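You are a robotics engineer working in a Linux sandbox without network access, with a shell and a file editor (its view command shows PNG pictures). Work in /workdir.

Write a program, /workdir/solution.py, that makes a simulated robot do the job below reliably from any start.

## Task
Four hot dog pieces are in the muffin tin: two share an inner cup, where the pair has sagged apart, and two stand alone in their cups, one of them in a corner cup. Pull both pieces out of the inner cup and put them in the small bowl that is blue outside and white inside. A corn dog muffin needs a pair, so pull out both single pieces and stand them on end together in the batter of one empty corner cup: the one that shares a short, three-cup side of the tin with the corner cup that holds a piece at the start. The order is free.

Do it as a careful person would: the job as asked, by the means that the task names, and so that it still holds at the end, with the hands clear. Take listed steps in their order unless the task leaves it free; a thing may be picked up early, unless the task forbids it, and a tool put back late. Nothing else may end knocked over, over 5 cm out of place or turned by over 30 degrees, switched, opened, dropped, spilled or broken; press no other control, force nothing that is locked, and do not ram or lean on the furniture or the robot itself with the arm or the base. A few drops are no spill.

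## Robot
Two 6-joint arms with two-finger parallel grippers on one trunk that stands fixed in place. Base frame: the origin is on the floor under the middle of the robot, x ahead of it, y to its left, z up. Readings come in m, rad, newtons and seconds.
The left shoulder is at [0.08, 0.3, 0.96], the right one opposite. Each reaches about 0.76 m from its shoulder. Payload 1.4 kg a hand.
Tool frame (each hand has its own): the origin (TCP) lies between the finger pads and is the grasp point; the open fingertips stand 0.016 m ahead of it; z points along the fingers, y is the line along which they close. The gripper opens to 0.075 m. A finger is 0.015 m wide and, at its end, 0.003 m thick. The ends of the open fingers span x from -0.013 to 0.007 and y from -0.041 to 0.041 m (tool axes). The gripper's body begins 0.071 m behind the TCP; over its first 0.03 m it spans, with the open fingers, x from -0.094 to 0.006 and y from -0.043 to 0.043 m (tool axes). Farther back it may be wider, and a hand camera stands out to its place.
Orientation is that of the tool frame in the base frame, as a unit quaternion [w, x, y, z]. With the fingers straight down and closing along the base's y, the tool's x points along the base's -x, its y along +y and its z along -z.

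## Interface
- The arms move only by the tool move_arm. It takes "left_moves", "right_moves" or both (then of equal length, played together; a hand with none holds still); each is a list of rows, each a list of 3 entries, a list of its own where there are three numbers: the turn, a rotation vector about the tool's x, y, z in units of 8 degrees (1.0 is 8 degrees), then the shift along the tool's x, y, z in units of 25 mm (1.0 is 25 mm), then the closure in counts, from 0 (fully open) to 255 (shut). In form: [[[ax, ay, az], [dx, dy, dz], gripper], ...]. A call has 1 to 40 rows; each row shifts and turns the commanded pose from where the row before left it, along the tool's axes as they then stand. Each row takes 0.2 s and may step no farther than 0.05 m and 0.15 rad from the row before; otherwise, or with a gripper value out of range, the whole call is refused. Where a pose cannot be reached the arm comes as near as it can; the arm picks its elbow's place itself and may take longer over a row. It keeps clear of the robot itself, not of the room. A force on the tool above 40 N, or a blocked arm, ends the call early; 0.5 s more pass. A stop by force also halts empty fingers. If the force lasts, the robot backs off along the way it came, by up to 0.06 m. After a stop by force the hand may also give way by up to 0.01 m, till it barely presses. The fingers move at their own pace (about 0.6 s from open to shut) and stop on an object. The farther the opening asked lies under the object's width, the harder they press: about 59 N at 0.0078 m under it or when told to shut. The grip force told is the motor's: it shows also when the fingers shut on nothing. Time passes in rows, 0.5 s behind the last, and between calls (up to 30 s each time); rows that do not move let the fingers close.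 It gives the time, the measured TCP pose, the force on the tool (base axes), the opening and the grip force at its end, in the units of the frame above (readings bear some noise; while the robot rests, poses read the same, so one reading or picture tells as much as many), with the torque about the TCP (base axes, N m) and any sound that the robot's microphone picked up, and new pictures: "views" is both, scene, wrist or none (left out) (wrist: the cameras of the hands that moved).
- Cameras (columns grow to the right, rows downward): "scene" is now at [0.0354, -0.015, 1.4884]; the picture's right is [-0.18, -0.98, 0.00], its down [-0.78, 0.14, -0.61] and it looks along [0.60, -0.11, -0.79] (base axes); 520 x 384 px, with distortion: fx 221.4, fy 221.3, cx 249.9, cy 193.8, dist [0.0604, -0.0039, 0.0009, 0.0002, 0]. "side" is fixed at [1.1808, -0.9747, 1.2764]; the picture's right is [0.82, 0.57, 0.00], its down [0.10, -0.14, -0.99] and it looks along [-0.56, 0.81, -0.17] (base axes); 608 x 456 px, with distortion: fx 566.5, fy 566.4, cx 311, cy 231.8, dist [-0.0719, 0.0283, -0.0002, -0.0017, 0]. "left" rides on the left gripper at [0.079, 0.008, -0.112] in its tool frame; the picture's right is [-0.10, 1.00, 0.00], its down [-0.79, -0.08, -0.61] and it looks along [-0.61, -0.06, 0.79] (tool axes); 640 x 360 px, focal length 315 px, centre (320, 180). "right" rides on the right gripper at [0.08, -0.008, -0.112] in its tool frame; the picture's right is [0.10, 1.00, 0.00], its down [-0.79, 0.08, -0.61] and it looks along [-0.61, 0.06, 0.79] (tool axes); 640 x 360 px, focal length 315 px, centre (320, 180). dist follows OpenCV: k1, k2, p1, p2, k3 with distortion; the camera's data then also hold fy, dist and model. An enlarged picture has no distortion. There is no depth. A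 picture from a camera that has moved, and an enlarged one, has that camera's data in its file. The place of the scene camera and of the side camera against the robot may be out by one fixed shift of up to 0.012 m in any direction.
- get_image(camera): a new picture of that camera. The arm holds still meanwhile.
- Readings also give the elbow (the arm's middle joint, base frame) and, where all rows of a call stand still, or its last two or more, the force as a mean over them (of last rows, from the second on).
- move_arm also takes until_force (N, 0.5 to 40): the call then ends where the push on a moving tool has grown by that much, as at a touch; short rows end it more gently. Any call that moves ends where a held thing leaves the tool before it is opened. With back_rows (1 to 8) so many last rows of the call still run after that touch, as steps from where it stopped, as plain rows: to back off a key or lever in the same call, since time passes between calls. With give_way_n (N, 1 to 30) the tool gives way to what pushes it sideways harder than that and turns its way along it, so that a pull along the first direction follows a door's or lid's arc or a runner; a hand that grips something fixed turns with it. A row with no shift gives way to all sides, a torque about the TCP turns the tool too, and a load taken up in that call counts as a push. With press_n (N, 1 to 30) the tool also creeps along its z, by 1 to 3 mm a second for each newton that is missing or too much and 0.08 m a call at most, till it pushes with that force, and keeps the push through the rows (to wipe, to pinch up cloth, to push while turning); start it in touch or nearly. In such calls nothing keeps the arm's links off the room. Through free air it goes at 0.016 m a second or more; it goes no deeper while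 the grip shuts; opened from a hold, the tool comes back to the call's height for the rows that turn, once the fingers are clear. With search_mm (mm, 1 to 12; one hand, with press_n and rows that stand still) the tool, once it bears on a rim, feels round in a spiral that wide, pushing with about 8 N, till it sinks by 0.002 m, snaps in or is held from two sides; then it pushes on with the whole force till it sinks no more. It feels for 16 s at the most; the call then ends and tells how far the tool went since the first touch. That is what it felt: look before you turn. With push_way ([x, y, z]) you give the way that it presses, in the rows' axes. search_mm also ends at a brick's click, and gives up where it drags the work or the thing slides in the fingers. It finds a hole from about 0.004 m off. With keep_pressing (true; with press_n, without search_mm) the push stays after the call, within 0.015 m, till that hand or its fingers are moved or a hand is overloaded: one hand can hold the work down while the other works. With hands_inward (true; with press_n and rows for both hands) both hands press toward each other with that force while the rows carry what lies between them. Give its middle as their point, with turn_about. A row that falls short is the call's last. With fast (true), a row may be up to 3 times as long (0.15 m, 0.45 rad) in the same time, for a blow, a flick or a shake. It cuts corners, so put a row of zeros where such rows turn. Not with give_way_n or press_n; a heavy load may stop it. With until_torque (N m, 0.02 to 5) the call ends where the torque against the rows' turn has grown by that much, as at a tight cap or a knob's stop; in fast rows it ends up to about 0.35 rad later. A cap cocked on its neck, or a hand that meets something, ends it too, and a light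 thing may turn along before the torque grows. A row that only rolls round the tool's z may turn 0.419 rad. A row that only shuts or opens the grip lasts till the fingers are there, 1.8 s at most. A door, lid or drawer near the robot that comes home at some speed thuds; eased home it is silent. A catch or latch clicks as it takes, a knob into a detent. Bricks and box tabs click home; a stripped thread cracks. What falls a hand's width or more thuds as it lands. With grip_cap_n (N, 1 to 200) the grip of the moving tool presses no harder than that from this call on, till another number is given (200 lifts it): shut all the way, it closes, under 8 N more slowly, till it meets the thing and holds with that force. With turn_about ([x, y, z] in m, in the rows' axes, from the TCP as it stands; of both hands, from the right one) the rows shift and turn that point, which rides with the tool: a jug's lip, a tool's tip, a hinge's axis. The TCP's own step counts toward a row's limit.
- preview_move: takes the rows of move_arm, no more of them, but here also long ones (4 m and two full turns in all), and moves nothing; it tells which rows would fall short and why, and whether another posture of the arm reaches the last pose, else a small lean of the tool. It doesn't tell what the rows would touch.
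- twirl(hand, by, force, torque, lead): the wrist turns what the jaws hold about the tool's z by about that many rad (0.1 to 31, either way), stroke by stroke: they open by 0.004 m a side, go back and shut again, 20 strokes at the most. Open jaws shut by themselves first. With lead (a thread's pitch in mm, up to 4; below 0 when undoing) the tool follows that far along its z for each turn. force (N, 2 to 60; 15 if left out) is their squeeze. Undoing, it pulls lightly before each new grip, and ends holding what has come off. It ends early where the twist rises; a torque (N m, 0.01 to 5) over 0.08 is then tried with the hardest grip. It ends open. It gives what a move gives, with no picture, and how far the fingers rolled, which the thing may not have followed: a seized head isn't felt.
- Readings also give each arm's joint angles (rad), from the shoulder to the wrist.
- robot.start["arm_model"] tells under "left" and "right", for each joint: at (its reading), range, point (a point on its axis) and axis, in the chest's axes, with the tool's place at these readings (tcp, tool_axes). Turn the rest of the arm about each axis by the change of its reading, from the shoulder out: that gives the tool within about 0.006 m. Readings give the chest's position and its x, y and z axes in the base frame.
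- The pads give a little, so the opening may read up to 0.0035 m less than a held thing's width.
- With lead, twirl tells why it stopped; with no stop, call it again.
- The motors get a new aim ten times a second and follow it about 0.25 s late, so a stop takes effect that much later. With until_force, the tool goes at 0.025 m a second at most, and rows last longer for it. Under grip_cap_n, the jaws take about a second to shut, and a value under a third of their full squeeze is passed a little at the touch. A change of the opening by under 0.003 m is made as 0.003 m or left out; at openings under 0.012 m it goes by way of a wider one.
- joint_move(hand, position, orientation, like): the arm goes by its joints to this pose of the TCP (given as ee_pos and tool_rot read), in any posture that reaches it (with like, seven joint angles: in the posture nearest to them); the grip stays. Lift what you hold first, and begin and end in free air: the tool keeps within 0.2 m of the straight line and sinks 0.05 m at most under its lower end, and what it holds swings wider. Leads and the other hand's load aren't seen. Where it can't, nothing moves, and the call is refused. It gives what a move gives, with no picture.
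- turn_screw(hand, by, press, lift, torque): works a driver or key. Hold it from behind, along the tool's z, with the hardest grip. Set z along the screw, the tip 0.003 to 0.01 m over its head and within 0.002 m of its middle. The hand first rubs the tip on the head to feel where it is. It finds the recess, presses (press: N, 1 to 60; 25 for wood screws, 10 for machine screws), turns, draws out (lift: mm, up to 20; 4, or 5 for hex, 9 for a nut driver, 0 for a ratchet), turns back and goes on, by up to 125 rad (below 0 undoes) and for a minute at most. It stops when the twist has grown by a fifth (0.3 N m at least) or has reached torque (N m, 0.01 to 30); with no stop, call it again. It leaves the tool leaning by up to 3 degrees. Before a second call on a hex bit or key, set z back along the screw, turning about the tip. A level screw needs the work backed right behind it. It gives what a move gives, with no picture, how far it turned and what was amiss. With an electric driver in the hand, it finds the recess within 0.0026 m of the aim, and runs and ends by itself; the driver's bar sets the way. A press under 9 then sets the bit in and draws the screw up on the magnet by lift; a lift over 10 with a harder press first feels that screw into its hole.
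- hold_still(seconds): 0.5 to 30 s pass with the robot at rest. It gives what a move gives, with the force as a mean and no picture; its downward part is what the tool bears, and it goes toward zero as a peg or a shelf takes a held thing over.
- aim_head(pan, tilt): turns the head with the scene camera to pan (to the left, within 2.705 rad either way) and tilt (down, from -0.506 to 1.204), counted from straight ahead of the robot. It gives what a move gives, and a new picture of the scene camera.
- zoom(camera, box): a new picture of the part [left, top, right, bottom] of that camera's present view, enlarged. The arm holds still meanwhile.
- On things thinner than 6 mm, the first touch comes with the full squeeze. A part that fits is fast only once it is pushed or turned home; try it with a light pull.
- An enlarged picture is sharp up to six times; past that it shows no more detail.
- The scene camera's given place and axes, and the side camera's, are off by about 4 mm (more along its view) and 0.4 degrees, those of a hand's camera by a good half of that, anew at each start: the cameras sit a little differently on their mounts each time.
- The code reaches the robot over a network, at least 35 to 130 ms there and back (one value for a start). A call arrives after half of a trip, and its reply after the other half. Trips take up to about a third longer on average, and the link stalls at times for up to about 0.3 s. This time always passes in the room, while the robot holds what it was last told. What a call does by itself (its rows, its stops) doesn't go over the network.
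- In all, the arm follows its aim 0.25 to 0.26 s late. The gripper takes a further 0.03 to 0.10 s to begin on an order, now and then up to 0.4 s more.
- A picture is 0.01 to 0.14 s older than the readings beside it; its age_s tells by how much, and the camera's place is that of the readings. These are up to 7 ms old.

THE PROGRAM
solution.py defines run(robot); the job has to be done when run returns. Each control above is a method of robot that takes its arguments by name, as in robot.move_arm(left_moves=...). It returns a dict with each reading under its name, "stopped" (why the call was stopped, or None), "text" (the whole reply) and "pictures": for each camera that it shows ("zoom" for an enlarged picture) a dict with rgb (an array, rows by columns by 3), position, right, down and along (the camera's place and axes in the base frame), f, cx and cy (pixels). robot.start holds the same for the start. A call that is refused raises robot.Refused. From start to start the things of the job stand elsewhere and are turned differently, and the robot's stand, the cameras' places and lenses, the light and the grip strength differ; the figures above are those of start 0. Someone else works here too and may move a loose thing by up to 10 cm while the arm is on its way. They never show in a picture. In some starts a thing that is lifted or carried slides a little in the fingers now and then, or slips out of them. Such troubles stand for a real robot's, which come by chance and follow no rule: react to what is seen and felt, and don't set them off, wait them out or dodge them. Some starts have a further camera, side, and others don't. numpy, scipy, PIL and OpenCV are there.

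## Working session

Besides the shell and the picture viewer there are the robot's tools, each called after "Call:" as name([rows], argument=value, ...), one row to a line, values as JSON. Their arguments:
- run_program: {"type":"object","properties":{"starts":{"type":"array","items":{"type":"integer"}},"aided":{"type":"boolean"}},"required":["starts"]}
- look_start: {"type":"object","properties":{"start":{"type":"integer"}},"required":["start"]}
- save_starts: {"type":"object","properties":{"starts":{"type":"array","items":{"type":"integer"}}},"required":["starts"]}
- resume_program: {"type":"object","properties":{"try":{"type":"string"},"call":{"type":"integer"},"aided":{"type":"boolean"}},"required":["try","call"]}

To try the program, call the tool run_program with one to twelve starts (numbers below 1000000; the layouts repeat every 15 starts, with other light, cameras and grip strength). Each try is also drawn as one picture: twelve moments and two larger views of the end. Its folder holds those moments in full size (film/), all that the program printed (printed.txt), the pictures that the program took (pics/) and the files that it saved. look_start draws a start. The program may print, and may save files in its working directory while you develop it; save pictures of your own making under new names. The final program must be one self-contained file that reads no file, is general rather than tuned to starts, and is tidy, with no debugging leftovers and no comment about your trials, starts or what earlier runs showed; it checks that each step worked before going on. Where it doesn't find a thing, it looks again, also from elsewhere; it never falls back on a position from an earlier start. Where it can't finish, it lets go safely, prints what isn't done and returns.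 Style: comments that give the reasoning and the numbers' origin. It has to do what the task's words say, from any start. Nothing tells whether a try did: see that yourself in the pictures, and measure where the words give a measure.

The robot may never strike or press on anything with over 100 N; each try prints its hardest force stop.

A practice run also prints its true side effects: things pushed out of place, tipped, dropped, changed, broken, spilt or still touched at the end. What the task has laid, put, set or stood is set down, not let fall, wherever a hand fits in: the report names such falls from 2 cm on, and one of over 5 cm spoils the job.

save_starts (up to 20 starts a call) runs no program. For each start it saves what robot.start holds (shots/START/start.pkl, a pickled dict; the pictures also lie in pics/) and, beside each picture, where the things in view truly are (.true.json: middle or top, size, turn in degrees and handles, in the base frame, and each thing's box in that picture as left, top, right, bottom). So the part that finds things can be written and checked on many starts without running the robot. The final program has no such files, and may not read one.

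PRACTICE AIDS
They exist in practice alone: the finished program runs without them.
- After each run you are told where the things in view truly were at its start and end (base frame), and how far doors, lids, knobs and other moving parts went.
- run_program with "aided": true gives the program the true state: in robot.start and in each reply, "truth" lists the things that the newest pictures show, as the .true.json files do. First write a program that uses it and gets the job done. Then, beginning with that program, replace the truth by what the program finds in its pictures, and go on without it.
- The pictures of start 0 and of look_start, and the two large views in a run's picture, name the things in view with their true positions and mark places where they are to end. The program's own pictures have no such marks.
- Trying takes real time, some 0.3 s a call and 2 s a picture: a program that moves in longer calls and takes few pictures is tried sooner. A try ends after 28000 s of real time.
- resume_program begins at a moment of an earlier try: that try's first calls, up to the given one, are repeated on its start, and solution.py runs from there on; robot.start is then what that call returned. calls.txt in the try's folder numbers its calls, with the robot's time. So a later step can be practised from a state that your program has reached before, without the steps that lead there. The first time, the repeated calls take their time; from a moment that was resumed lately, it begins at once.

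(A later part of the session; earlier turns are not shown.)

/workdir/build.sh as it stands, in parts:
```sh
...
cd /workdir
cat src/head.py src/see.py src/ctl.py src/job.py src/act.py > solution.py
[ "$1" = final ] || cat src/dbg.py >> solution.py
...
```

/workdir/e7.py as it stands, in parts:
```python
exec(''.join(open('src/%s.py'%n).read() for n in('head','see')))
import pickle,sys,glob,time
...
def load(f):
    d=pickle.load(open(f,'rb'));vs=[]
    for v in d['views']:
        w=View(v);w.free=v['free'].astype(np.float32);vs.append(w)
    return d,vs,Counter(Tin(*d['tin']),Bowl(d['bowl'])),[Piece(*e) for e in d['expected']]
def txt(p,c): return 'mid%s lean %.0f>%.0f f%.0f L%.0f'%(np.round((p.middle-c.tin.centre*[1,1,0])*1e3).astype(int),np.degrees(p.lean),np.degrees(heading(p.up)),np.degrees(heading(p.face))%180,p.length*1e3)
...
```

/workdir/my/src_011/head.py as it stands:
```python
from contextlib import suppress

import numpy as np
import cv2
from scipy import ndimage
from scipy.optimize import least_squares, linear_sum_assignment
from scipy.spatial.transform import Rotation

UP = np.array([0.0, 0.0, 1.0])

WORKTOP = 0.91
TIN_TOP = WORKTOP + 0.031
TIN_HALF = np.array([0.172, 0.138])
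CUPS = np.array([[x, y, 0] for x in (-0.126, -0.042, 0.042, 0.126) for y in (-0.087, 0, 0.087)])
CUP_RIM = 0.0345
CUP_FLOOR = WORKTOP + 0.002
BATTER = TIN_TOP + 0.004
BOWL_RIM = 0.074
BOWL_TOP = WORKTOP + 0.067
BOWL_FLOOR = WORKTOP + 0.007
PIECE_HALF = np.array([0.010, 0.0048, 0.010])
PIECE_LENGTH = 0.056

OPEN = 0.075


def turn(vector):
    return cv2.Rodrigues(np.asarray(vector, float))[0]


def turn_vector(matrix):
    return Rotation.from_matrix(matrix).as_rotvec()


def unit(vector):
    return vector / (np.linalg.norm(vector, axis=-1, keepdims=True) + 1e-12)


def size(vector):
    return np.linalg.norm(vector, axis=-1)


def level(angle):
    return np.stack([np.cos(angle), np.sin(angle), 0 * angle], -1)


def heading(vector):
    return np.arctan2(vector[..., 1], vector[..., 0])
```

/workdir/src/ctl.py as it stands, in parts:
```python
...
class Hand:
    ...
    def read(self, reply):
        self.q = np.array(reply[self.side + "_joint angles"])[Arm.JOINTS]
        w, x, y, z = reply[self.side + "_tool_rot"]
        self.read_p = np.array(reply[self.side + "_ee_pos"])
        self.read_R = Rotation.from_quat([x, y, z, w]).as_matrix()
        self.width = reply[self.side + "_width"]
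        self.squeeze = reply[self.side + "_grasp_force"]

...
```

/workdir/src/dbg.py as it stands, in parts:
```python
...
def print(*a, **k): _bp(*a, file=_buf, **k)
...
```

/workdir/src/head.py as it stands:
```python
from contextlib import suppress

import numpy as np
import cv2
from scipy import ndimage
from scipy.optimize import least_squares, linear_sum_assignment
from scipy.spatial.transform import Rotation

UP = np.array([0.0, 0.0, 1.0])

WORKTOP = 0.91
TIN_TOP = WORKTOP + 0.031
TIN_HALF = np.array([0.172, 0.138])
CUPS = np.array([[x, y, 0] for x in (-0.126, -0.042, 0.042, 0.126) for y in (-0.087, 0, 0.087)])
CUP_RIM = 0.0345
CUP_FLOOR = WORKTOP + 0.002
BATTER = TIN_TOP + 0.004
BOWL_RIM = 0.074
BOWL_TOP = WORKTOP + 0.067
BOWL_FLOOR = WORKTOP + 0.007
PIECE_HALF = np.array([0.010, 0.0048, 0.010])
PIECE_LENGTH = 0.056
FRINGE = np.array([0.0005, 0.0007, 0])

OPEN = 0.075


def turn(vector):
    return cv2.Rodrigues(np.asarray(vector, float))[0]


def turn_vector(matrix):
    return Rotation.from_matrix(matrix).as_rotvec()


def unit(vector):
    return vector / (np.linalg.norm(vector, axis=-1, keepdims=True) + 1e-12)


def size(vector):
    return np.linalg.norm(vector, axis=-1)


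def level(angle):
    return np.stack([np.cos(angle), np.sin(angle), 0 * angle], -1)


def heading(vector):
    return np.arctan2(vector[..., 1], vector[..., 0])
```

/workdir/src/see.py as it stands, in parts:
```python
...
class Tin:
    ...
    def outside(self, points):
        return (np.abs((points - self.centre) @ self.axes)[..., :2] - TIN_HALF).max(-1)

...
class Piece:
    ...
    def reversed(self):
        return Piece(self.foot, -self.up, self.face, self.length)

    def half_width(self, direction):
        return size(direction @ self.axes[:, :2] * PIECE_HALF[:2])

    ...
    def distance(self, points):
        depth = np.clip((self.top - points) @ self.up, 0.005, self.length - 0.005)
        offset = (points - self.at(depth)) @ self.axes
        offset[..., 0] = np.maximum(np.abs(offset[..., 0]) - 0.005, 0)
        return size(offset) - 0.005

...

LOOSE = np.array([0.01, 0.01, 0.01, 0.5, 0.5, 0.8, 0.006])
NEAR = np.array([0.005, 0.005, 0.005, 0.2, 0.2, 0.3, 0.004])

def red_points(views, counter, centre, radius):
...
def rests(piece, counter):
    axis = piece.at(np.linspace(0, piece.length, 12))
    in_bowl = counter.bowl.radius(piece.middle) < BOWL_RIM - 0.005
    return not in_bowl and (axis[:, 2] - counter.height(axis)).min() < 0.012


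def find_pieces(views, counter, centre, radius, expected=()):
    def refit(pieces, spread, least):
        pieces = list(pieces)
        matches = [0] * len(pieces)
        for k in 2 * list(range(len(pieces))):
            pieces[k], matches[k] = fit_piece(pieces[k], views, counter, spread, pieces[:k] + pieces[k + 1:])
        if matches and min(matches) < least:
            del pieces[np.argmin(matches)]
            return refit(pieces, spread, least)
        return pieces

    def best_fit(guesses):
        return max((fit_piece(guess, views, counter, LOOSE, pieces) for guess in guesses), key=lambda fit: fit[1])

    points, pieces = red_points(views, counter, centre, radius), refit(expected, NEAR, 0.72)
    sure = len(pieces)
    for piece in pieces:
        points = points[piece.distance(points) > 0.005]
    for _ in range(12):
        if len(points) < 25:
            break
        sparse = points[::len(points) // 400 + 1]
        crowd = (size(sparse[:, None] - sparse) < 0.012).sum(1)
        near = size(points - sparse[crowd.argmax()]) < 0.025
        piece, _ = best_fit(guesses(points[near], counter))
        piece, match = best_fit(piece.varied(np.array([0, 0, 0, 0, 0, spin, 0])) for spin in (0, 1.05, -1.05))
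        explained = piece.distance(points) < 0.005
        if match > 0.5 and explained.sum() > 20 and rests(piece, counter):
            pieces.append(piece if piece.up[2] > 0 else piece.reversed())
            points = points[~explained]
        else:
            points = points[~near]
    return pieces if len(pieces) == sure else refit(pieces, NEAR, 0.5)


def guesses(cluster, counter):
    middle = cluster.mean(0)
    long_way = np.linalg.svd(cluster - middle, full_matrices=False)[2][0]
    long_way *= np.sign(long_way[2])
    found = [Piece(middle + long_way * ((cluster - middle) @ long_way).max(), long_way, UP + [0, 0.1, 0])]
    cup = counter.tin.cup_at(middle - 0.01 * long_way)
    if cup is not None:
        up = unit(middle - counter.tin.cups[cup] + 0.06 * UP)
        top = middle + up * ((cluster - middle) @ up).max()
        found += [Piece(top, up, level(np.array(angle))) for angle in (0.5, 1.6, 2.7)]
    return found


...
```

Call:
run_program(starts=[15,16,17,18,19,20,21,22,23,24,25,27], aided=true)

```text
start 15: the program ran to its end; ended at 428 s after 254 calls; force stops 0; side effects: none; picture: runs/018_start15/film.png
truly, at the start (base frame, m): hot dog piece middle [0.699, 0.159, 0.943], turned 8.0 degrees; cereal bowl middle [0.604, -0.172, 0.944], turned -117.0 degrees; hot dog piece middle [0.689, 0.123, 0.942], turned 174.0 degrees; hot dog piece middle [0.618, 0.249, 0.941], turned 0.0 degrees; near row first muffin cup top [0.609, 0.063, 0.912], turned 0.0 degrees; hot dog piece middle [0.702, 0.251, 0.945], turned -14.0 degrees; muffin tin middle [0.735, 0.15, 0.925], turned 0.0 degrees
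truly, at the end (base frame, m): hot dog piece middle [0.614, -0.161, 0.947], turned -30.0 degrees; cereal bowl middle [0.604, -0.172, 0.944], turned -117.0 degrees; hot dog piece middle [0.6, -0.189, 0.942], turned 144.0 degrees; hot dog piece middle [0.6, 0.063, 0.942], turned -9.0 degrees; near row first muffin cup top [0.609, 0.063, 0.912], turned 0.0 degrees; hot dog piece middle [0.6, 0.05, 0.945], turned -10.0 degrees
Setback: INJECTED drop at [-137 -77 1042]
END calls 254 t 428.4 cpu 75 C[-135 -87 942] t3 D[-135 -100 945] t2

start 16: the program ran to its end; ended at 491 s after 287 calls; force stops 0; side effects: none; picture: runs/018_start16/film.png
truly, at the start (base frame, m): hot dog piece middle [0.562, 0.159, 0.943], turned 8.0 degrees; cereal bowl middle [0.518, -0.202, 0.944], turned -136.0 degrees; hot dog piece middle [0.552, 0.123, 0.942], turned 174.0 degrees; hot dog piece middle [0.481, 0.249, 0.941], turned 0.0 degrees; near row first muffin cup top [0.472, 0.063, 0.912], turned 0.0 degrees; hot dog piece middle [0.565, 0.251, 0.945], turned -14.0 degrees; muffin tin middle [0.598, 0.15, 0.925], turned 0.0 degrees
truly, at the end (base frame, m): hot dog piece middle [0.53, -0.212, 0.947], turned 51.0 degrees; cereal bowl middle [0.518, -0.202, 0.944], turned -136.0 degrees; hot dog piece middle [0.527, -0.19, 0.942], turned 153.0 degrees; hot dog piece middle [0.472, 0.068, 0.94], turned -1.0 degrees; near row first muffin cup top [0.472, 0.063, 0.912], turned 0.0 degrees; hot dog piece middle [0.472, 0.055, 0.945], turned 1.0 degrees; muffin tin middle [0.598, 0.15, 0.925], turned 0.0 degrees
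Setback: INJECTED drop at [-118 96 1048]
END calls 287 t 491.4 cpu 76 C[-126 -82 940] t4 D[-126 -95 945] t5

start 17: the program ran to its end; ended at 429 s after 260 calls; force stops 0; side effects: none; picture: runs/018_start17/film.png
truly, at the start (base frame, m): hot dog piece middle [0.684, 0.142, 0.943], turned 8.0 degrees; cereal bowl middle [0.624, -0.147, 0.944], turned -143.0 degrees; hot dog piece middle [0.674, 0.106, 0.942], turned 174.0 degrees; hot dog piece middle [0.603, 0.232, 0.941], turned 0.0 degrees; near row first muffin cup top [0.594, 0.046, 0.912], turned 0.0 degrees; hot dog piece middle [0.687, 0.234, 0.945], turned -14.0 degrees; muffin tin middle [0.72, 0.133, 0.925], turned 0.0 degrees
truly, at the end (base frame, m): hot dog piece middle [0.612, -0.143, 0.923], turned -13.0 degrees; cereal bowl middle [0.624, -0.147, 0.944], turned -143.0 degrees; hot dog piece middle [0.635, -0.149, 0.923], turned 148.0 degrees; hot dog piece middle [0.595, 0.048, 0.94], turned -14.0 degrees; near row first muffin cup top [0.594, 0.046, 0.912], turned 0.0 degrees; hot dog piece middle [0.589, 0.033, 0.95], turned -20.0 degrees
Setback: INJECTED drop at [-108 -298 1048]
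END calls 260 t 429.1 cpu 64 C[-125 -85 940] t12 D[-131 -100 950] t4

start 18: the program ran to its end; ended at 538 s after 325 calls; force stops 0; side effects: none; picture: runs/018_start18/film.png
truly, at the start (base frame, m): hot dog piece middle [0.588, 0.059, 0.943], turned 8.0 degrees; cereal bowl middle [0.464, -0.208, 0.944], turned -2.0 degrees; hot dog piece middle [0.578, 0.023, 0.942], turned 174.0 degrees; hot dog piece middle [0.507, 0.149, 0.941], turned 0.0 degrees; near row first muffin cup top [0.498, -0.037, 0.912], turned 0.0 degrees; hot dog piece middle [0.591, 0.151, 0.945], turned -14.0 degrees; muffin tin middle [0.624, 0.05, 0.925], turned 0.0 degrees
truly, at the end (base frame, m): hot dog piece middle [0.453, -0.216, 0.947], turned -59.0 degrees; cereal bowl middle [0.464, -0.208, 0.944], turned -2.0 degrees; hot dog piece middle [0.471, -0.197, 0.942], turned 147.0 degrees; hot dog piece middle [0.502, -0.037, 0.94], turned 1.0 degrees; near row first muffin cup top [0.498, -0.037, 0.912], turned 0.0 degrees; hot dog piece middle [0.506, -0.05, 0.944], turned 3.0 degrees; side plate middle [0.725, 0.5, 0.92], turned -180.0 degrees
Setback: INJECTED drop at [-136 -49 1049]
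END calls 325 t 538.3 cpu 77 C[-122 -87 940] t6 D[-118 -100 944] t5

start 19: the program ran to its end; ended at 486 s after 271 calls; force stops 0; side effects: none; picture: runs/018_start19/film.png
truly, at the start (base frame, m): hot dog piece middle [0.583, 0.059, 0.943], turned 8.0 degrees; cereal bowl middle [0.556, -0.256, 0.944], turned 30.0 degrees; hot dog piece middle [0.573, 0.023, 0.942], turned 174.0 degrees; hot dog piece middle [0.502, 0.149, 0.941], turned 0.0 degrees; near row first muffin cup top [0.493, -0.037, 0.912], turned 0.0 degrees; hot dog piece middle [0.586, 0.151, 0.945], turned -14.0 degrees; muffin tin middle [0.619, 0.05, 0.925], turned 0.0 degrees
truly, at the end (base frame, m): hot dog piece middle [0.561, -0.254, 0.923], turned -57.0 degrees; cereal bowl middle [0.556, -0.256, 0.944], turned 30.0 degrees; hot dog piece middle [0.531, -0.258, 0.927], turned 158.0 degrees; hot dog piece middle [0.489, -0.033, 0.941], turned -1.0 degrees; near row first muffin cup top [0.493, -0.037, 0.912], turned 0.0 degrees; hot dog piece middle [0.488, -0.046, 0.944], turned 179.0 degrees
Setback: INJECTED drop at [-38 103 1024]
END calls 271 t 486.0 cpu 90 C[-130 -84 941] t5 D[-131 -97 944] t172

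start 20: the program ran to its end; ended at 549 s after 338 calls; force stops 0; side effects: none; picture: runs/018_start20/film.png
truly, at the start (base frame, m): hot dog piece middle [0.634, 0.102, 0.943], turned 8.0 degrees; cereal bowl middle [0.594, -0.211, 0.944], turned -52.0 degrees; hot dog piece middle [0.624, 0.066, 0.942], turned 174.0 degrees; hot dog piece middle [0.553, 0.192, 0.941], turned 0.0 degrees; near row first muffin cup top [0.544, 0.006, 0.912], turned 0.0 degrees; hot dog piece middle [0.637, 0.194, 0.945], turned -14.0 degrees; muffin tin middle [0.67, 0.093, 0.925], turned 0.0 degrees
truly, at the end (base frame, m): hot dog piece middle [0.605, -0.222, 0.947], turned 22.0 degrees; cereal bowl middle [0.594, -0.211, 0.944], turned -52.0 degrees; hot dog piece middle [0.596, -0.197, 0.942], turned 167.0 degrees; hot dog piece middle [0.544, 0.012, 0.941], turned 0.0 degrees; near row first muffin cup top [0.544, 0.006, 0.912], turned 0.0 degrees; hot dog piece middle [0.54, -0.001, 0.948], turned -8.0 degrees
Setback: INJECTED drop at [-123 100 986]
END calls 338 t 548.5 cpu 84 C[-126 -81 941] t4 D[-130 -94 948] t5

start 21: the program ran to its end; ended at 493 s after 295 calls; force stops 0; side effects: none; picture: runs/018_start21/film.png
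truly, at the start (base frame, m): hot dog piece middle [0.589, 0.109, 0.943], turned 8.0 degrees; cereal bowl middle [0.655, -0.218, 0.944], turned 15.0 degrees; hot dog piece middle [0.579, 0.073, 0.942], turned 174.0 degrees; hot dog piece middle [0.508, 0.199, 0.941], turned 0.0 degrees; near row first muffin cup top [0.499, 0.013, 0.912], turned 0.0 degrees; hot dog piece middle [0.592, 0.201, 0.945], turned -14.0 degrees; muffin tin middle [0.625, 0.1, 0.925], turned 0.0 degrees
truly, at the end (base frame, m): hot dog piece middle [0.66, -0.216, 0.922], turned -29.0 degrees; cereal bowl middle [0.655, -0.218, 0.944], turned 15.0 degrees; hot dog piece middle [0.633, -0.196, 0.932], turned -134.0 degrees; hot dog piece middle [0.498, 0.012, 0.943], turned -2.0 degrees; near row first muffin cup top [0.499, 0.013, 0.912], turned 0.0 degrees; hot dog piece middle [0.495, -0.001, 0.949], turned -4.0 degrees
Setback: INJECTED drop at [-38 103 1023]
END calls 295 t 493.1 cpu 91 C[-127 -88 943] t5 D[-130 -101 949] t6

start 22: the program ran to its end; ended at 446 s after 261 calls; force stops 0; side effects: none; picture: runs/018_start22/film.png
truly, at the start (base frame, m): hot dog piece middle [0.684, 0.198, 0.943], turned 8.0 degrees; cereal bowl middle [0.676, -0.149, 0.944], turned -35.0 degrees; hot dog piece middle [0.674, 0.162, 0.942], turned 174.0 degrees; hot dog piece middle [0.603, 0.288, 0.941], turned 0.0 degrees; near row first muffin cup top [0.594, 0.102, 0.912], turned 0.0 degrees; hot dog piece middle [0.687, 0.29, 0.945], turned -14.0 degrees; muffin tin middle [0.72, 0.189, 0.925], turned 0.0 degrees
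truly, at the end (base frame, m): hot dog piece middle [0.674, -0.144, 0.923], turned 41.0 degrees; cereal bowl middle [0.676, -0.149, 0.944], turned -35.0 degrees; hot dog piece middle [0.685, -0.132, 0.942], turned 164.0 degrees; hot dog piece middle [0.591, 0.102, 0.94], turned 3.0 degrees; near row first muffin cup top [0.594, 0.102, 0.912], turned 0.0 degrees; hot dog piece middle [0.588, 0.088, 0.947], turned -3.0 degrees
Setback: INJECTED drop at [-49 -356 997]
END calls 261 t 446.3 cpu 78 C[-129 -87 940] t6 D[-132 -101 947] t3

start 23: the program ran to its end; ended at 619 s after 372 calls; force stops 0; side effects: none; picture: runs/018_start23/film.png
truly, at the start (base frame, m): hot dog piece middle [0.634, 0.09, 0.943], turned 8.0 degrees; cereal bowl middle [0.591, -0.232, 0.944], turned 3.0 degrees; hot dog piece middle [0.624, 0.054, 0.942], turned 174.0 degrees; hot dog piece middle [0.553, 0.18, 0.941], turned 0.0 degrees; near row first muffin cup top [0.544, -0.006, 0.912], turned 0.0 degrees; hot dog piece middle [0.637, 0.182, 0.945], turned -14.0 degrees; muffin tin middle [0.67, 0.081, 0.925], turned 0.0 degrees
truly, at the end (base frame, m): hot dog piece middle [0.584, -0.221, 0.947], turned 43.0 degrees; cereal bowl middle [0.591, -0.232, 0.944], turned 3.0 degrees; hot dog piece middle [0.598, -0.252, 0.942], turned -171.0 degrees; hot dog piece middle [0.544, -0.002, 0.943], turned -2.0 degrees; near row first muffin cup top [0.544, -0.006, 0.912], turned 0.0 degrees; hot dog piece middle [0.548, -0.015, 0.944], turned 178.0 degrees
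truly, parts that move: dial turns from 0 (shut) to 355 (open) degrees: 0 at the start, 0 to 0 on the way, 0 at the end
Setback: INJECTED drop at [-61 48 1048]
END calls 372 t 619.1 cpu 97 C[-126 -83 943] t7 D[-122 -96 944] t3

start 24: the program ran to its end; ended at 632 s after 396 calls; force stops 0; side effects: none; picture: runs/018_start24/film.png
truly, at the start (base frame, m): hot dog piece middle [0.634, 0.052, 0.943], turned 8.0 degrees; cereal bowl middle [0.568, -0.251, 0.944], turned -22.0 degrees; hot dog piece middle [0.624, 0.016, 0.942], turned 174.0 degrees; hot dog piece middle [0.553, 0.142, 0.941], turned 0.0 degrees; near row first muffin cup top [0.544, -0.044, 0.912], turned 0.0 degrees; hot dog piece middle [0.637, 0.144, 0.945], turned -14.0 degrees; muffin tin middle [0.67, 0.043, 0.925], turned 0.0 degrees
truly, at the end (base frame, m): hot dog piece middle [0.573, -0.267, 0.947], turned 22.0 degrees; cereal bowl middle [0.568, -0.251, 0.944], turned -22.0 degrees; hot dog piece middle [0.567, -0.236, 0.942], turned -178.0 degrees; hot dog piece middle [0.546, -0.039, 0.941], turned -2.0 degrees; near row first muffin cup top [0.544, -0.044, 0.912], turned 0.0 degrees; hot dog piece middle [0.544, -0.052, 0.946], turned -6.0 degrees
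Setback: stopped in row 1 (left hand): the held thing left the tool; the commanded pose is now the measured one
Setback: INJECTED drop at [-128 -77 982]
Setback: the fingers met nothing
END calls 396 t 632.3 cpu 98 C[-124 -82 941] t2 D[-126 -95 946] t4

start 25: the program ran to its end; ended at 496 s after 291 calls; force stops 0; side effects: dog broken; picture: runs/018_start25/film.png
truly, at the start (base frame, m): hot dog piece middle [0.634, -0.047, 0.943], turned 8.0 degrees; cereal bowl middle [0.536, -0.358, 0.944], turned -176.0 degrees; hot dog piece middle [0.624, -0.083, 0.942], turned 174.0 degrees; hot dog piece middle [0.553, 0.043, 0.941], turned 0.0 degrees; near row first muffin cup top [0.544, -0.143, 0.912], turned 0.0 degrees; hot dog piece middle [0.637, 0.045, 0.945], turned -14.0 degrees; muffin tin middle [0.67, -0.056, 0.925], turned 0.0 degrees
truly, at the end (base frame, m): hot dog piece middle [0.539, -0.357, 0.923], turned -121.0 degrees; cereal bowl middle [0.536, -0.358, 0.944], turned -176.0 degrees; hot dog piece middle [0.526, -0.369, 0.942], turned 145.0 degrees; hot dog piece middle [0.541, -0.142, 0.942], turned 2.0 degrees; near row first muffin cup top [0.544, -0.143, 0.912], turned 0.0 degrees; hot dog piece middle [0.545, -0.154, 0.946], turned 3.0 degrees
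Setback: INJECTED drop at [-134 -206 1052]
END calls 291 t 496.4 cpu 91 C[-129 -86 942] t7 D[-125 -98 946] t1

start 27: the program ran to its end; ended at 375 s after 221 calls; force stops 0; side effects: none; picture: runs/018_start27/film.png
truly, at the start (base frame, m): hot dog piece middle [0.634, -0.088, 0.943], turned 8.0 degrees; cereal bowl middle [0.627, -0.399, 0.944], turned 121.0 degrees; hot dog piece middle [0.624, -0.124, 0.942], turned 174.0 degrees; hot dog piece middle [0.553, 0.002, 0.941], turned 0.0 degrees; near row first muffin cup top [0.544, -0.184, 0.912], turned 0.0 degrees; hot dog piece middle [0.637, 0.004, 0.945], turned -14.0 degrees; muffin tin middle [0.67, -0.097, 0.925], turned 0.0 degrees
truly, at the end (base frame, m): hot dog piece middle [0.616, -0.391, 0.923], turned 129.0 degrees; cereal bowl middle [0.627, -0.399, 0.944], turned 121.0 degrees; hot dog piece middle [0.629, -0.417, 0.923], turned -80.0 degrees; hot dog piece middle [0.54, -0.182, 0.942], turned -1.0 degrees; near row first muffin cup top [0.544, -0.184, 0.912], turned 0.0 degrees; hot dog piece middle [0.539, -0.196, 0.946], turned -8.0 degrees
Setback: INJECTED drop at [-57 -105 1045]
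END calls 221 t 375.4 cpu 57 C[-130 -86 942] t7 D[-131 -100 946] t9
```

```bash
cd /workdir; grep -vE "^      [ABCD] mid|reg |^  bowl" runs/018_start25/log.txt | cut -c1-130 | head -90
```

```text
      > A [-36 9 943] y 8.0 t 6 [0.913, 0.973]
      > cer [536 -358 944] y -176.0 t 0 [0.91, 0.978]
      > B [-46 -27 942] y 174.0 t 45 [0.92, 0.963]
      > C [-117 99 941] y 0.0 t 5 [0.913, 0.968]
      > D [-33 101 945] y -14.0 t 10 [0.913, 0.978]
      > muf [670 -56 925] y 0.0 t 0 [0.91, 0.941]
 survey 1 #20 t=32 found 4
PICK #20 right A -> None [-39 4 961] 46/50 open 35 
   fit close 0.81 moved [1 0 -0] mid[-36 7 941] lean 3>-82 f169 L58
   at#27 [-38 4 961] 46/50 err [-1 0 1] q4 0.85
   !! call 29 stopped in row 1 (right hand): the held thing left the tool; the comma
     jaws #30 8.1 -> 8.8 F 3.9
   grip w 8.8 F 3.7
   !! fault plan {'piece': np.str_('A'), 'call': np.int64(2), 'share': 0.7187770426195408, 'seen': 0}
      > A [-36 8 973] y 45.0 t 7 [0.943, 1.003]
      > A [-34 9 1045] y 45.0 t 13 [1.014, 1.075]
PUT #33 w 8.8 F 4.0
      > A [-124 -204 1035] y -26.0 t 12 [1.004, 1.065]
      > A [-34 -201 917] y -69.0 t 94 [0.911, 0.924]
     jaws #36 8.2 -> 7.7 F 0.1
Setback: INJECTED drop at [-134 -206 1052]
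 survey 2 #48 t=88 found 4
 survey 3 #55 t=109 found 1
PICK #55 right A -> None [-20 -202 927] 42/43 open 44 across
   fit close 0.89 moved [-0 0 1] mid[-33 -203 915] lean 90>-160 f108 L58
   at#65 [-20 -201 926] 42/43 err [0 -0 4] q4 0.84
      > A [-31 -203 915] y -69.0 t 90 [0.91, 0.919]
      > A [-29 -206 915] y -48.0 t 90 [0.91, 0.92]
   !! call 70 stopped in row 1 (right hand): the held thing left the tool; the comma
     jaws #71 17.8 -> 15.5 F 43.8
   !! call 82 stopped in row 1 (right hand): the held thing left the tool; the comma
     jaws #83 16.5 -> 15.1 F 47.0
     jaws #85 17.1 -> 15.0 F 47.2
     jaws #89 12.8 -> 15.3 F 27.6
     jaws #90 8.1 -> 13.5 F 59.4
     jaws #91 8.7 -> 13.3 F 58.9
     jaws #92 9.3 -> 13.7 F 37.6
   grip w 13.7 F 37.2
      > A [-29 -207 943] y -48.0 t 90 [0.938, 0.948]
      > A [-26 -206 1041] y -50.0 t 83 [1.032, 1.05]
PUT #100 w 13.7 F 37.8
      > A [-151 -305 1041] y -126.0 t 108 [1.027, 1.055]
   fit hand 0.80 moved [1 1 1] mid[-157 -302 1040] lean 75>-37 f137 L58
      > A [-107 -293 1035] y -97.0 t 101 [1.025, 1.046]
      > A [-111 -293 967] y -98.0 t 109 [0.953, 0.981]
      > A [-111 -293 954] y -98.0 t 110 [0.939, 0.968]
      > A [-110 -293 949] y -98.0 t 110 [0.935, 0.964]
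      > A [-111 -293 944] y -98.0 t 109 [0.93, 0.958]
   at#110 [-101 -295 951] -8/25 err [-0 -0 2] q4 0.88
      > A [-131 -301 923] y -121.0 t 90 [0.918, 0.927]
 survey 4 #123 t=223 found 3
PICK #123 right B -> None [-51 -15 959] -3/48 open 75 
   fit close 0.95 moved [0 1 -0] mid[-43 -26 941] lean 40>-109 f89 L50
   at#131 [-51 -14 962] -3/48 err [0 -0 1] q4 0.86
      > B [-46 -19 946] y 174.0 t 16 [0.92, 0.972]
      > B [-46 -16 946] y 173.0 t 9 [0.921, 0.972]
     jaws #137 8.1 -> 8.7 F 4.1
   grip w 8.7 F 3.9
      > B [-46 -13 975] y 177.0 t 9 [0.95, 1.001]
      > B [-44 -13 1034] y 178.0 t 13 [1.008, 1.061]
PUT #140 w 8.7 F 3.8
      > B [-173 -292 1031] y 142.0 t 11 [1.005, 1.057]
   fit hand 0.81 moved [1 1 -2] mid[-170 -296 1028] lean 15>147 f52 L50
      > B [-148 -310 1031] y 142.0 t 10 [1.005, 1.057]
      > B [-148 -311 976] y 142.0 t 11 [0.95, 1.002]
      > B [-149 -311 964] y 142.0 t 10 [0.938, 0.99]
      > B [-148 -311 957] y 142.0 t 10 [0.931, 0.983]
      > B [-148 -311 948] y 142.0 t 10 [0.922, 0.974]
   at#147 [-152 -310 965] -38/50 err [1 -0 -1] q4 1.80
      > B [-144 -313 942] y 145.0 t 0 [0.918, 0.967]
 survey 5 #160 t=281 found 2
PICK #160 right C -> 0 [-122 98 962] 12/48 open 34 
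   fit close 0.88 moved [0 1 0] mid[-115 100 940] lean 7>-173 f98 L55
   at#169 [-122 99 962] 12/48 err [0 -0 -2] q4 0.96
      > C [-117 100 941] y 13.0 t 0 [0.913, 0.968]
     jaws #171 8.1 -> 8.8 F 4.6
   grip w 8.8 F 5.0
      > C [-116 101 970] y 13.0 t 0 [0.943, 0.998]
      > C [-113 103 1029] y 13.0 t 3 [1.001, 1.057]
PUT #174 w 8.8 F 4.6
      > C [-140 -74 1035] y 2.0 t 7 [1.007, 1.064]
   fit hand 0.81 moved [-0 0 -1] mid[-137 -76 1032] lean 1>-73 f93 L55
      > C [-129 -75 1030] y 2.0 t 7 [1.001, 1.058]
      > C [-129 -76 969] y 2.0 t 7 [0.941, 0.997]
      > C [-128 -76 958] y 2.0 t 7 [0.93, 0.987]
      > C [-128 -78 951] y 2.0 t 7 [0.923, 0.98]
      > C [-128 -78 946] y 2.0 t 7 [0.917, 0.974]
      > C [-129 -77 942] y 2.0 t 7 [0.914, 0.971]
   at#182 [-130 -78 960] 2/41 err [-0 1 -0] q4 1.45
 survey 6 #195 t=336 found 2
```

```bash
cd /workdir && for s in 15 16 17 18 19 20 21 22 23 24 25 27; do echo "== $s $(grep -E "jaws.*F (1[0-9]|[2-9][0-9])|EST|low" runs/018_start$s/log.txt | cut -c1-120 | tr '\n' '|' | sed 's/  */ /g')"; done; ls runs/018_start25
```

```text
== 15  jaws #31 8.1 -> 7.6 F 34.4|
== 16  jaws #135 8.1 -> 7.4 F 28.3|
== 17  jaws #211 8.1 -> 7.8 F 27.5|
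== 18  low Bowl call 12 q0.23 d[5 -1 1] r[ 0. -0. 0.]| jaws #108 7.8 -> 7.2 F 36.4| jaws #146 8.1 -> 8.0 F 35.2| jaws #266 8.1 -> 7.6 F 34.2| jaws #270 7.8 -> 7.2 F 32.2|
== 19  jaws #213 7.8 -> 7.2 F 27.6|
== 20 
== 21 
== 22 
== 23  jaws #176 8.1 -> 7.8 F 31.4| low Tin call 327 q0.49 d[-1 -0 3] r[-1.2 0.2 1. ]|
== 24  jaws #66 8.1 -> 7.7 F 29.6| jaws #106 8.1 -> 8.4 F 12.0| jaws #267 8.1 -> 7.5 F 27.9|
== 25  jaws #71 17.8 -> 15.5 F 43.8| jaws #83 16.5 -> 15.1 F 47.0| jaws #85 17.1 -> 15.0 F 47.2| jaws #89 12.8 -> 15.3 F 27.6| jaws #90 8.1 -> 13.5 F 59.4| jaws #91 8.7 -> 13.3 F 58.9| jaws #92 9.3 -> 13.7 F 37.6|
== 27  jaws #57 8.1 -> 7.7 F 29.2|
calls.txt
film
film.png
log.txt
pics
printed.txt
solution.py
sv01.pkl
sv02.pkl
sv03.pkl
sv04.pkl
sv05.pkl
sv06.pkl
sv07.pkl
sv08.pkl
sv09.pkl
```

```bash
cd /workdir && sed -n 66,95p runs/018_start25/calls.txt | cut -c1-200; ls my | head -50; python3 e7.py runs/018_start25/sv01.pkl A 0.06
```

```text
66 150.2 s move_arm
67 151.2 s move_arm
68 152.3 s hold_still
69 153.1 s move_arm
70 154.2 s move_arm
71 155.0 s move_arm
72 156.0 s hold_still
73 157.1 s hold_still
74 158.2 s hold_still
75 159.3 s hold_still
76 160.3 s hold_still
77 161.4 s hold_still
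78 162.4 s move_arm
79 163.2 s move_arm
80 164.3 s hold_still
81 165.5 s move_arm
82 167.2 s move_arm
83 168.0 s move_arm
84 168.9 s move_arm
85 169.9 s move_arm
86 170.9 s move_arm
87 171.9 s move_arm
88 172.9 s hold_still
89 173.9 s move_arm
90 174.9 s move_arm
91 175.7 s move_arm
92 177.0 s move_arm
93 178.1 s hold_still
94 179.1 s hold_still
95 180.2 s hold_still
a.png
a.txt
b.png
lagtest.py
look_left.png
look_right.png
m.png
o.png
r.png
solution_011.py
src_011
wide.png
z.png
mid[-32 100 947] lean 12>148 f75 L56
mid[-36   6 938] lean 2>-83 f168 L63
mid[-115  100  939] lean 6>-151 f99 L56
mid[-43 -24 939] lean 41>-108 f89 L56
{'A': (array([-36.,   9., 943.]), 8.0, 6), 'B': (array([-46., -27., 942.]), 174.0, 45), 'C': (array([-117.,   99.,  941.]), 0.0, 5), 'D': (array([-33., 101., 945.]), -14.0, 10)}
```

View /workdir/my/o.png

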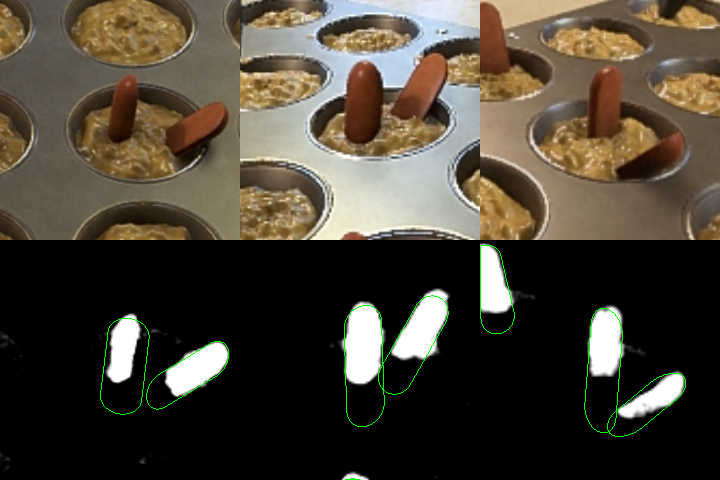

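```bash
cd /workdir && cat > e9.py <<'EOF'
exec(open('e7.py').read().split("if __name__")[0])
d,vs,c,ex=load('runs/018_start25/sv01.pkl')
_fp=fit_piece
def fit_piece(p,*a):
    r=_fp(p,*a);print('  ',txt(p,c),'->',txt(r[0],c),'%.2f'%r[1],len(a[3]));return r
ps=find_pieces(vs,c,d['centre'],d['radius'],ex)
EOF
python3 e9.py | head -32
```

```text
   mid[-32 100 948] lean 13>150 f176 L56 -> mid[-32 100 947] lean 12>148 f71 L56 0.90 0
   mid[-33 100 946] lean 13>55 f27 L56 -> mid[-32 100 946] lean 11>144 f72 L56 0.90 0
   mid[-33 100 946] lean 13>55 f93 L56 -> mid[-32 100 946] lean 11>146 f75 L56 0.90 0
   mid[-33 100 946] lean 13>55 f154 L56 -> mid[-32 100 946] lean 10>132 f50 L56 0.88 0
   mid[-32 100 947] lean 12>148 f71 L56 -> mid[-32 100 947] lean 12>148 f74 L56 0.90 0
   mid[-32 100 947] lean 12>148 f131 L56 -> mid[-32 100 947] lean 12>148 f77 L56 0.90 0
   mid[-32 100 947] lean 12>148 f12 L56 -> mid[-32 100 947] lean 12>148 f72 L56 0.90 0
   mid[-34   8 943] lean 13>-158 f43 L56 -> mid[-31   6 939] lean 17>-177 f93 L64 0.80 1
   mid[-36   6 941] lean 8>45 f28 L56 -> mid[-34   4 941] lean 8>138 f174 L58 0.77 1
   mid[-36   6 941] lean 8>45 f92 L56 -> mid[-32   6 940] lean 14>-175 f95 L63 0.81 1
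   mid[-36   6 941] lean 8>45 f154 L56 -> mid[-34   4 941] lean 8>134 f176 L58 0.78 1
   mid[-32   6 940] lean 14>-175 f95 L63 -> mid[-30   6 938] lean 20>-177 f93 L68 0.78 1
   mid[-32   6 940] lean 14>-175 f154 L63 -> mid[-33   4 939] lean 9>149 f176 L63 0.79 1
   mid[-32   6 940] lean 14>-175 f36 L63 -> mid[-30   6 938] lean 20>-176 f92 L68 0.78 1
   mid[-114   99  940] lean 10>172 f26 L56 -> mid[-117   96  938] lean 12>71 f17 L56 0.84 2
   mid[-118   98  939] lean 14>51 f27 L56 -> mid[-117   96  938] lean 13>65 f17 L56 0.83 2
   mid[-118   98  939] lean 14>51 f93 L56 -> mid[-116   99  938] lean 2>173 f97 L56 0.88 2
   mid[-118   98  939] lean 14>51 f154 L56 -> mid[-116   99  938] lean 2>180 f100 L56 0.88 2
   mid[-116   99  938] lean 2>173 f97 L56 -> mid[-116  100  939] lean 5>-154 f98 L56 0.88 2
   mid[-116   99  938] lean 2>173 f157 L56 -> mid[-116  100  939] lean 5>-154 f102 L56 0.88 2
   mid[-116   99  938] lean 2>173 f37 L56 -> mid[-117   96  938] lean 11>65 f17 L56 0.83 2
   mid[-44 -23 941] lean 43>-113 f71 L56 -> mid[-42 -25 938] lean 40>-111 f89 L56 0.88 3
   mid[-45 -25 938] lean 23>-98 f24 L56 -> mid[-43 -25 938] lean 39>-107 f95 L56 0.88 3
   mid[-45 -25 938] lean 23>-98 f93 L56 -> mid[-42 -25 938] lean 39>-110 f90 L56 0.88 3
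   mid[-45 -25 938] lean 23>-98 f157 L56 -> mid[-43 -25 938] lean 39>-109 f93 L56 0.88 3
   mid[-43 -25 938] lean 39>-109 f93 L56 -> mid[-43 -25 938] lean 40>-109 f90 L56 0.88 3
   mid[-43 -25 938] lean 39>-109 f152 L56 -> mid[-43 -25 938] lean 40>-109 f92 L56 0.88 3
   mid[-43 -25 938] lean 39>-109 f22 L56 -> mid[-43 -25 938] lean 40>-109 f95 L56 0.87 3
   mid[-57 -14 949] lean 25>-142 f48 L56 -> mid[-51 -15 936] lean 26>-156 f5 L56 0.02 4
   mid[-59 -15 948] lean 19>-138 f27 L56 -> mid[-51 -15 936] lean 24>-154 f4 L56 0.01 4
   mid[-59 -15 948] lean 19>-138 f95 L56 -> mid[-58 -15 949] lean 20>-139 f94 L56 0.01 4
   mid[-59 -15 948] lean 19>-138 f153 L56 -> mid[-51 -16 937] lean 25>-160 f1 L56 0.01 4
```

```bash
cd /workdir && python3 - <<'EOF'
s=open('src/see.py').read()
a=s.index("def find_pieces"); b=s.index("def guesses")
s=s[:a]+'''def find_pieces(views, counter, centre, radius, expected=()):
    def best_fit(guesses, others):
        return max((fit_piece(guess, views, counter, LOOSE, others) for guess in guesses), key=lambda fit: fit[1])

    def refit(pieces, spins, least):
        pieces, matches = list(pieces), [0] * len(pieces)
        for k in 2 * list(range(len(pieces))):
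            pieces[k], matches[k] = best_fit(map(pieces[k].spun, spins), pieces[:k] + pieces[k + 1:])
        if matches and min(matches) < least:
            del pieces[np.argmin(matches)]
            return refit(pieces, spins, least)
        return pieces

    points, pieces = red_points(views, counter, centre, radius), refit(expected, [0], 0.72)
    sure = len(pieces)
    for piece in pieces:
        points = points[piece.distance(points) > 0.005]
    for _ in range(12):
        if len(points) < 25:
            break
        sparse = points[::len(points) // 400 + 1]
        crowd = (size(sparse[:, None] - sparse) < 0.012).sum(1)
        near = size(points - sparse[crowd.argmax()]) < 0.025
        piece, match = best_fit(guesses(points[near], counter), pieces)
        explained = piece.distance(points) < 0.005
        if match > 0.5 and explained.sum() > 20 and rests(piece, counter):
            pieces.append(piece if piece.up[2] > 0 else piece.reversed())
            points = points[~explained]
        else:
            points = points[~near]
    return pieces if len(pieces) == sure else refit(pieces, [0, 1.05, -1.05], 0.5)


'''+s[b:]
s=s.replace('''    def half_width(self''','''    def spun(self, angle):
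        return Piece(self.top, self.up, turn(angle * self.up) @ self.face, self.length)

    def half_width(self''')
s=s.replace("LOOSE = np.array([0.01, 0.01, 0.01, 0.5, 0.5, 0.8, 0.006])\nNEAR = np.array([0.005, 0.005, 0.005, 0.2, 0.2, 0.3, 0.004])","LOOSE = np.array([0.01, 0.01, 0.01, 0.3, 0.3, 0.4, 0.003])")
open('my/see_new.py','w').write(s)
EOF
cat > e10.py <<'EOF'
import sys
exec(open('e7.py').read().split("if __name__")[0].replace("open('src/%s.py'%n).read() for n in('head','see')","open(n).read() for n in('src/head.py',sys.argv[1])"))
rows=[];t0=time.time()
for f in sorted(glob.glob(sys.argv[2])):
    d,vs,c,ex=load(f)
    if d['radius']<.2 or not d['truth']: continue
    ps=find_pieces(vs,c,d['centre'],d['radius'],ex);o=c.tin.centre*[1,1,0]
    want=[n for n in 'ABCD' if c.tin.outside(d['truth'][n][0]+o)<0];ps=[p for p in ps if c.tin.outside(p.middle)<.01]
    if len(want)!=len(ps): print(f,'count',want,[txt(p,c) for p in ps])
    for p in ps:
        n=min('ABCD',key=lambda n:size(d['truth'][n][0]+o-p.middle));t=d['truth'][n];tl=min(t[2],180-t[2])
        fe=(np.degrees(heading(p.face))-t[1])%180-90 if tl<50 else 0
        e=size((p.middle-o-t[0])[:2])*1e3
        rows.append([len(ex)>0,fe,np.degrees(p.lean)-tl,e])
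        if abs(fe)>25 or e>7 or abs(rows[-1][2])>12: print(f[5:],n,txt(p,c),'| true',np.round(t[0]*1e3),t[1],t[2])
r=np.array(rows)
for k in (0,1): q=r[r[:,0]==k];print(k,len(q),'rms face,lean,xy',np.sqrt((q[:,1:]**2).mean(0)).round(1))
print('%.0fs'%(time.time()-t0))
EOF
export OMP_NUM_THREADS=1; python3 e10.py src/see.py 'runs/01[78]_start*/sv*.pkl' > my/a.txt & python3 e10.py my/see_new.py 'runs/01[78]_start*/sv*.pkl'; wait; echo OLD; cat my/a.txt
```

```text
OLD
017_start1/sv02.pkl D mid[-30  99 941] lean 11>129 f50 L62 | true [-33. 101. 945.] -14.0 10
017_start1/sv03.pkl D mid[-32  99 943] lean 9>114 f32 L62 | true [-33. 101. 945.] -14.0 10
017_start1/sv04.pkl D mid[-32  98 943] lean 10>120 f6 L62 | true [-33. 101. 945.] -14.0 10
017_start1/sv05.pkl D mid[-31  99 941] lean 10>122 f42 L62 | true [-33. 101. 945.] -14.0 10
018_start22/sv01.pkl C mid[-116   96  937] lean 13>79 f14 L56 | true [-117.   99.  941.] 0.0 5
018_start22/sv02.pkl C mid[-115   96  938] lean 13>77 f20 L54 | true [-117.   99.  941.] 0.0 5
018_start22/sv03.pkl C mid[-115   96  939] lean 12>78 f8 L54 | true [-117.   99.  941.] 0.0 5
018_start22/sv04.pkl C mid[-115   96  938] lean 11>80 f19 L54 | true [-117.   99.  941.] 0.0 5
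018_start22/sv05.pkl C mid[-117   97  939] lean 10>55 f5 L54 | true [-117.   99.  941.] 0.0 5
018_start25/sv01.pkl A mid[-36   6 938] lean 2>-83 f168 L63 | true [-36.   9. 943.] 8.0 6
0 72 rms face,lean,xy [12.8  3.9  3. ]
1 306 rms face,lean,xy [11.8  3.5  2.8]
519sbash:  4842 Killed                     python3 e10.py my/see_new.py 'runs/01[78]_start*/sv*.pkl'
```

```bash
cd /workdir && free -m; cat /sys/fs/cgroup/memory.max 2>/dev/null; sed -i "s|^    if len(want)!=len(ps)|    import resource;m=resource.getrusage(0).ru_maxrss//1024\n    if m>globals().get('M',0)+100: M=m;print(f,'mem',m,flush=True)\n    if len(want)!=len(ps)|" e10.py; export OMP_NUM_THREADS=1; (ulimit -v 3000000; timeout 550 python3 -u e10.py my/see_new.py 'runs/01[78]_start*/sv*.pkl' 2>&1 | tail -30)
```

```text
               total        used        free      shared  buff/cache   available
Mem:            3984         302        3595          13         307        3681
Swap:              0           0           0
runs/017_start1/sv05.pkl mem 599
017_start1/sv07.pkl C mid[-130  -88  943] lean 9>-37 f116 L56 | true [-129.  -84.  942.] 1.0 7
runs/017_start10/sv02.pkl mem 709
runs/017_start10/sv06.pkl mem 819
runs/017_start12/sv03.pkl mem 929
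runs/017_start14/sv01.pkl mem 1038
runs/017_start14/sv05.pkl mem 1148
017_start14/sv06.pkl C mid[-130  -86  941] lean 11>-17 f115 L56 | true [-127.  -84.  940.] -2.0 7
runs/017_start3/sv03.pkl mem 1258
runs/018_start15/sv01.pkl mem 1368
018_start15/sv01.pkl C mid[-116   95  938] lean 12>77 f7 L56 | true [-117.   99.  941.] 0.0 5
018_start15/sv08.pkl C mid[-140  -90  944] lean 7>-64 f133 L55 | true [-135.  -87.  942.] -9.0 3
018_start16/sv02.pkl A mid[-130  -87  943] lean 19>-16 f89 L60 | true [-126.  -88.  943.] -1.0 5
018_start18/sv10.pkl C mid[-122  -91  940] lean 7>-126 f122 L55 | true [-122.  -87.  940.] 1.0 6
runs/018_start20/sv05.pkl mem 1475
runs/018_start20/sv09.pkl mem 1585
018_start20/sv10.pkl C mid[-127  -84  940] lean 7>-61 f120 L55 | true [-126.  -81.  941.] 0.0 4
runs/018_start21/sv03.pkl mem 1695
runs/018_start21/sv07.pkl mem 1804
018_start22/sv01.pkl C mid[-116   95  937] lean 13>79 f14 L56 | true [-117.   99.  941.] 0.0 5
runs/018_start22/sv02.pkl mem 1914
018_start22/sv02.pkl C mid[-115   96  938] lean 13>77 f21 L54 | true [-117.   99.  941.] 0.0 5
018_start22/sv03.pkl C mid[-115   96  939] lean 12>78 f8 L54 | true [-117.   99.  941.] 0.0 5
018_start22/sv04.pkl C mid[-115   96  938] lean 12>80 f20 L54 | true [-117.   99.  941.] 0.0 5
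018_start22/sv05.pkl C mid[-118   98  939] lean 10>37 f4 L54 | true [-117.   99.  941.] 0.0 5
runs/018_start22/sv06.pkl mem 2024
runs/018_start23/sv02.pkl mem 2134
0 72 rms face,lean,xy [13.9  3.8  3. ]
1 306 rms face,lean,xy [12.6  3.9  2.8]
423s
```

```bash
cd /workdir && cp my/see_new.py src/see.py && python3 e7.py runs/018_start22/sv01.pkl C; grep -A9 "PICK.* C " runs/018_start22/log.txt | cut -c1-120
```

```text
mid[-30 101 947] lean 13>153 f81 L56
mid[-116   95  937] lean 13>79 f14 L56
mid[-35   8 942] lean 10>-138 f102 L56
mid[-44 -23 939] lean 43>-105 f88 L56
{'A': (array([-36.,   9., 943.]), 8.0, 6), 'B': (array([-46., -27., 942.]), 174.0, 45), 'C': (array([-117.,   99.,  941.]), 0.0, 5), 'D': (array([-33., 101., 945.]), -14.0, 10)}
PICK #164 left C -> 0 [-124 100 960] -54/48 open 47 
   reg l Tin True q0.71 d[-2 1 3] r[-1.8 -0.4  1. ] shift [2 -2 5]
   fit close 0.85 moved [0 -0 0] mid[-117 97 939] lean 10>55 f179 L54
   at#173 [-124 100 960] -54/48 err [-0 0 0] q4 0.90
      > C [-121 97 940] y -40.0 t 8 [0.912, 0.969]
     jaws #175 8.1 -> 8.5 F 5.9
   grip w 8.5 F 5.7
      > C [-124 96 965] y -53.0 t 5 [0.937, 0.993]
      > C [-122 95 1042] y -51.0 t 10 [1.013, 1.07]
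PUT #178 w 8.5 F 5.4
```

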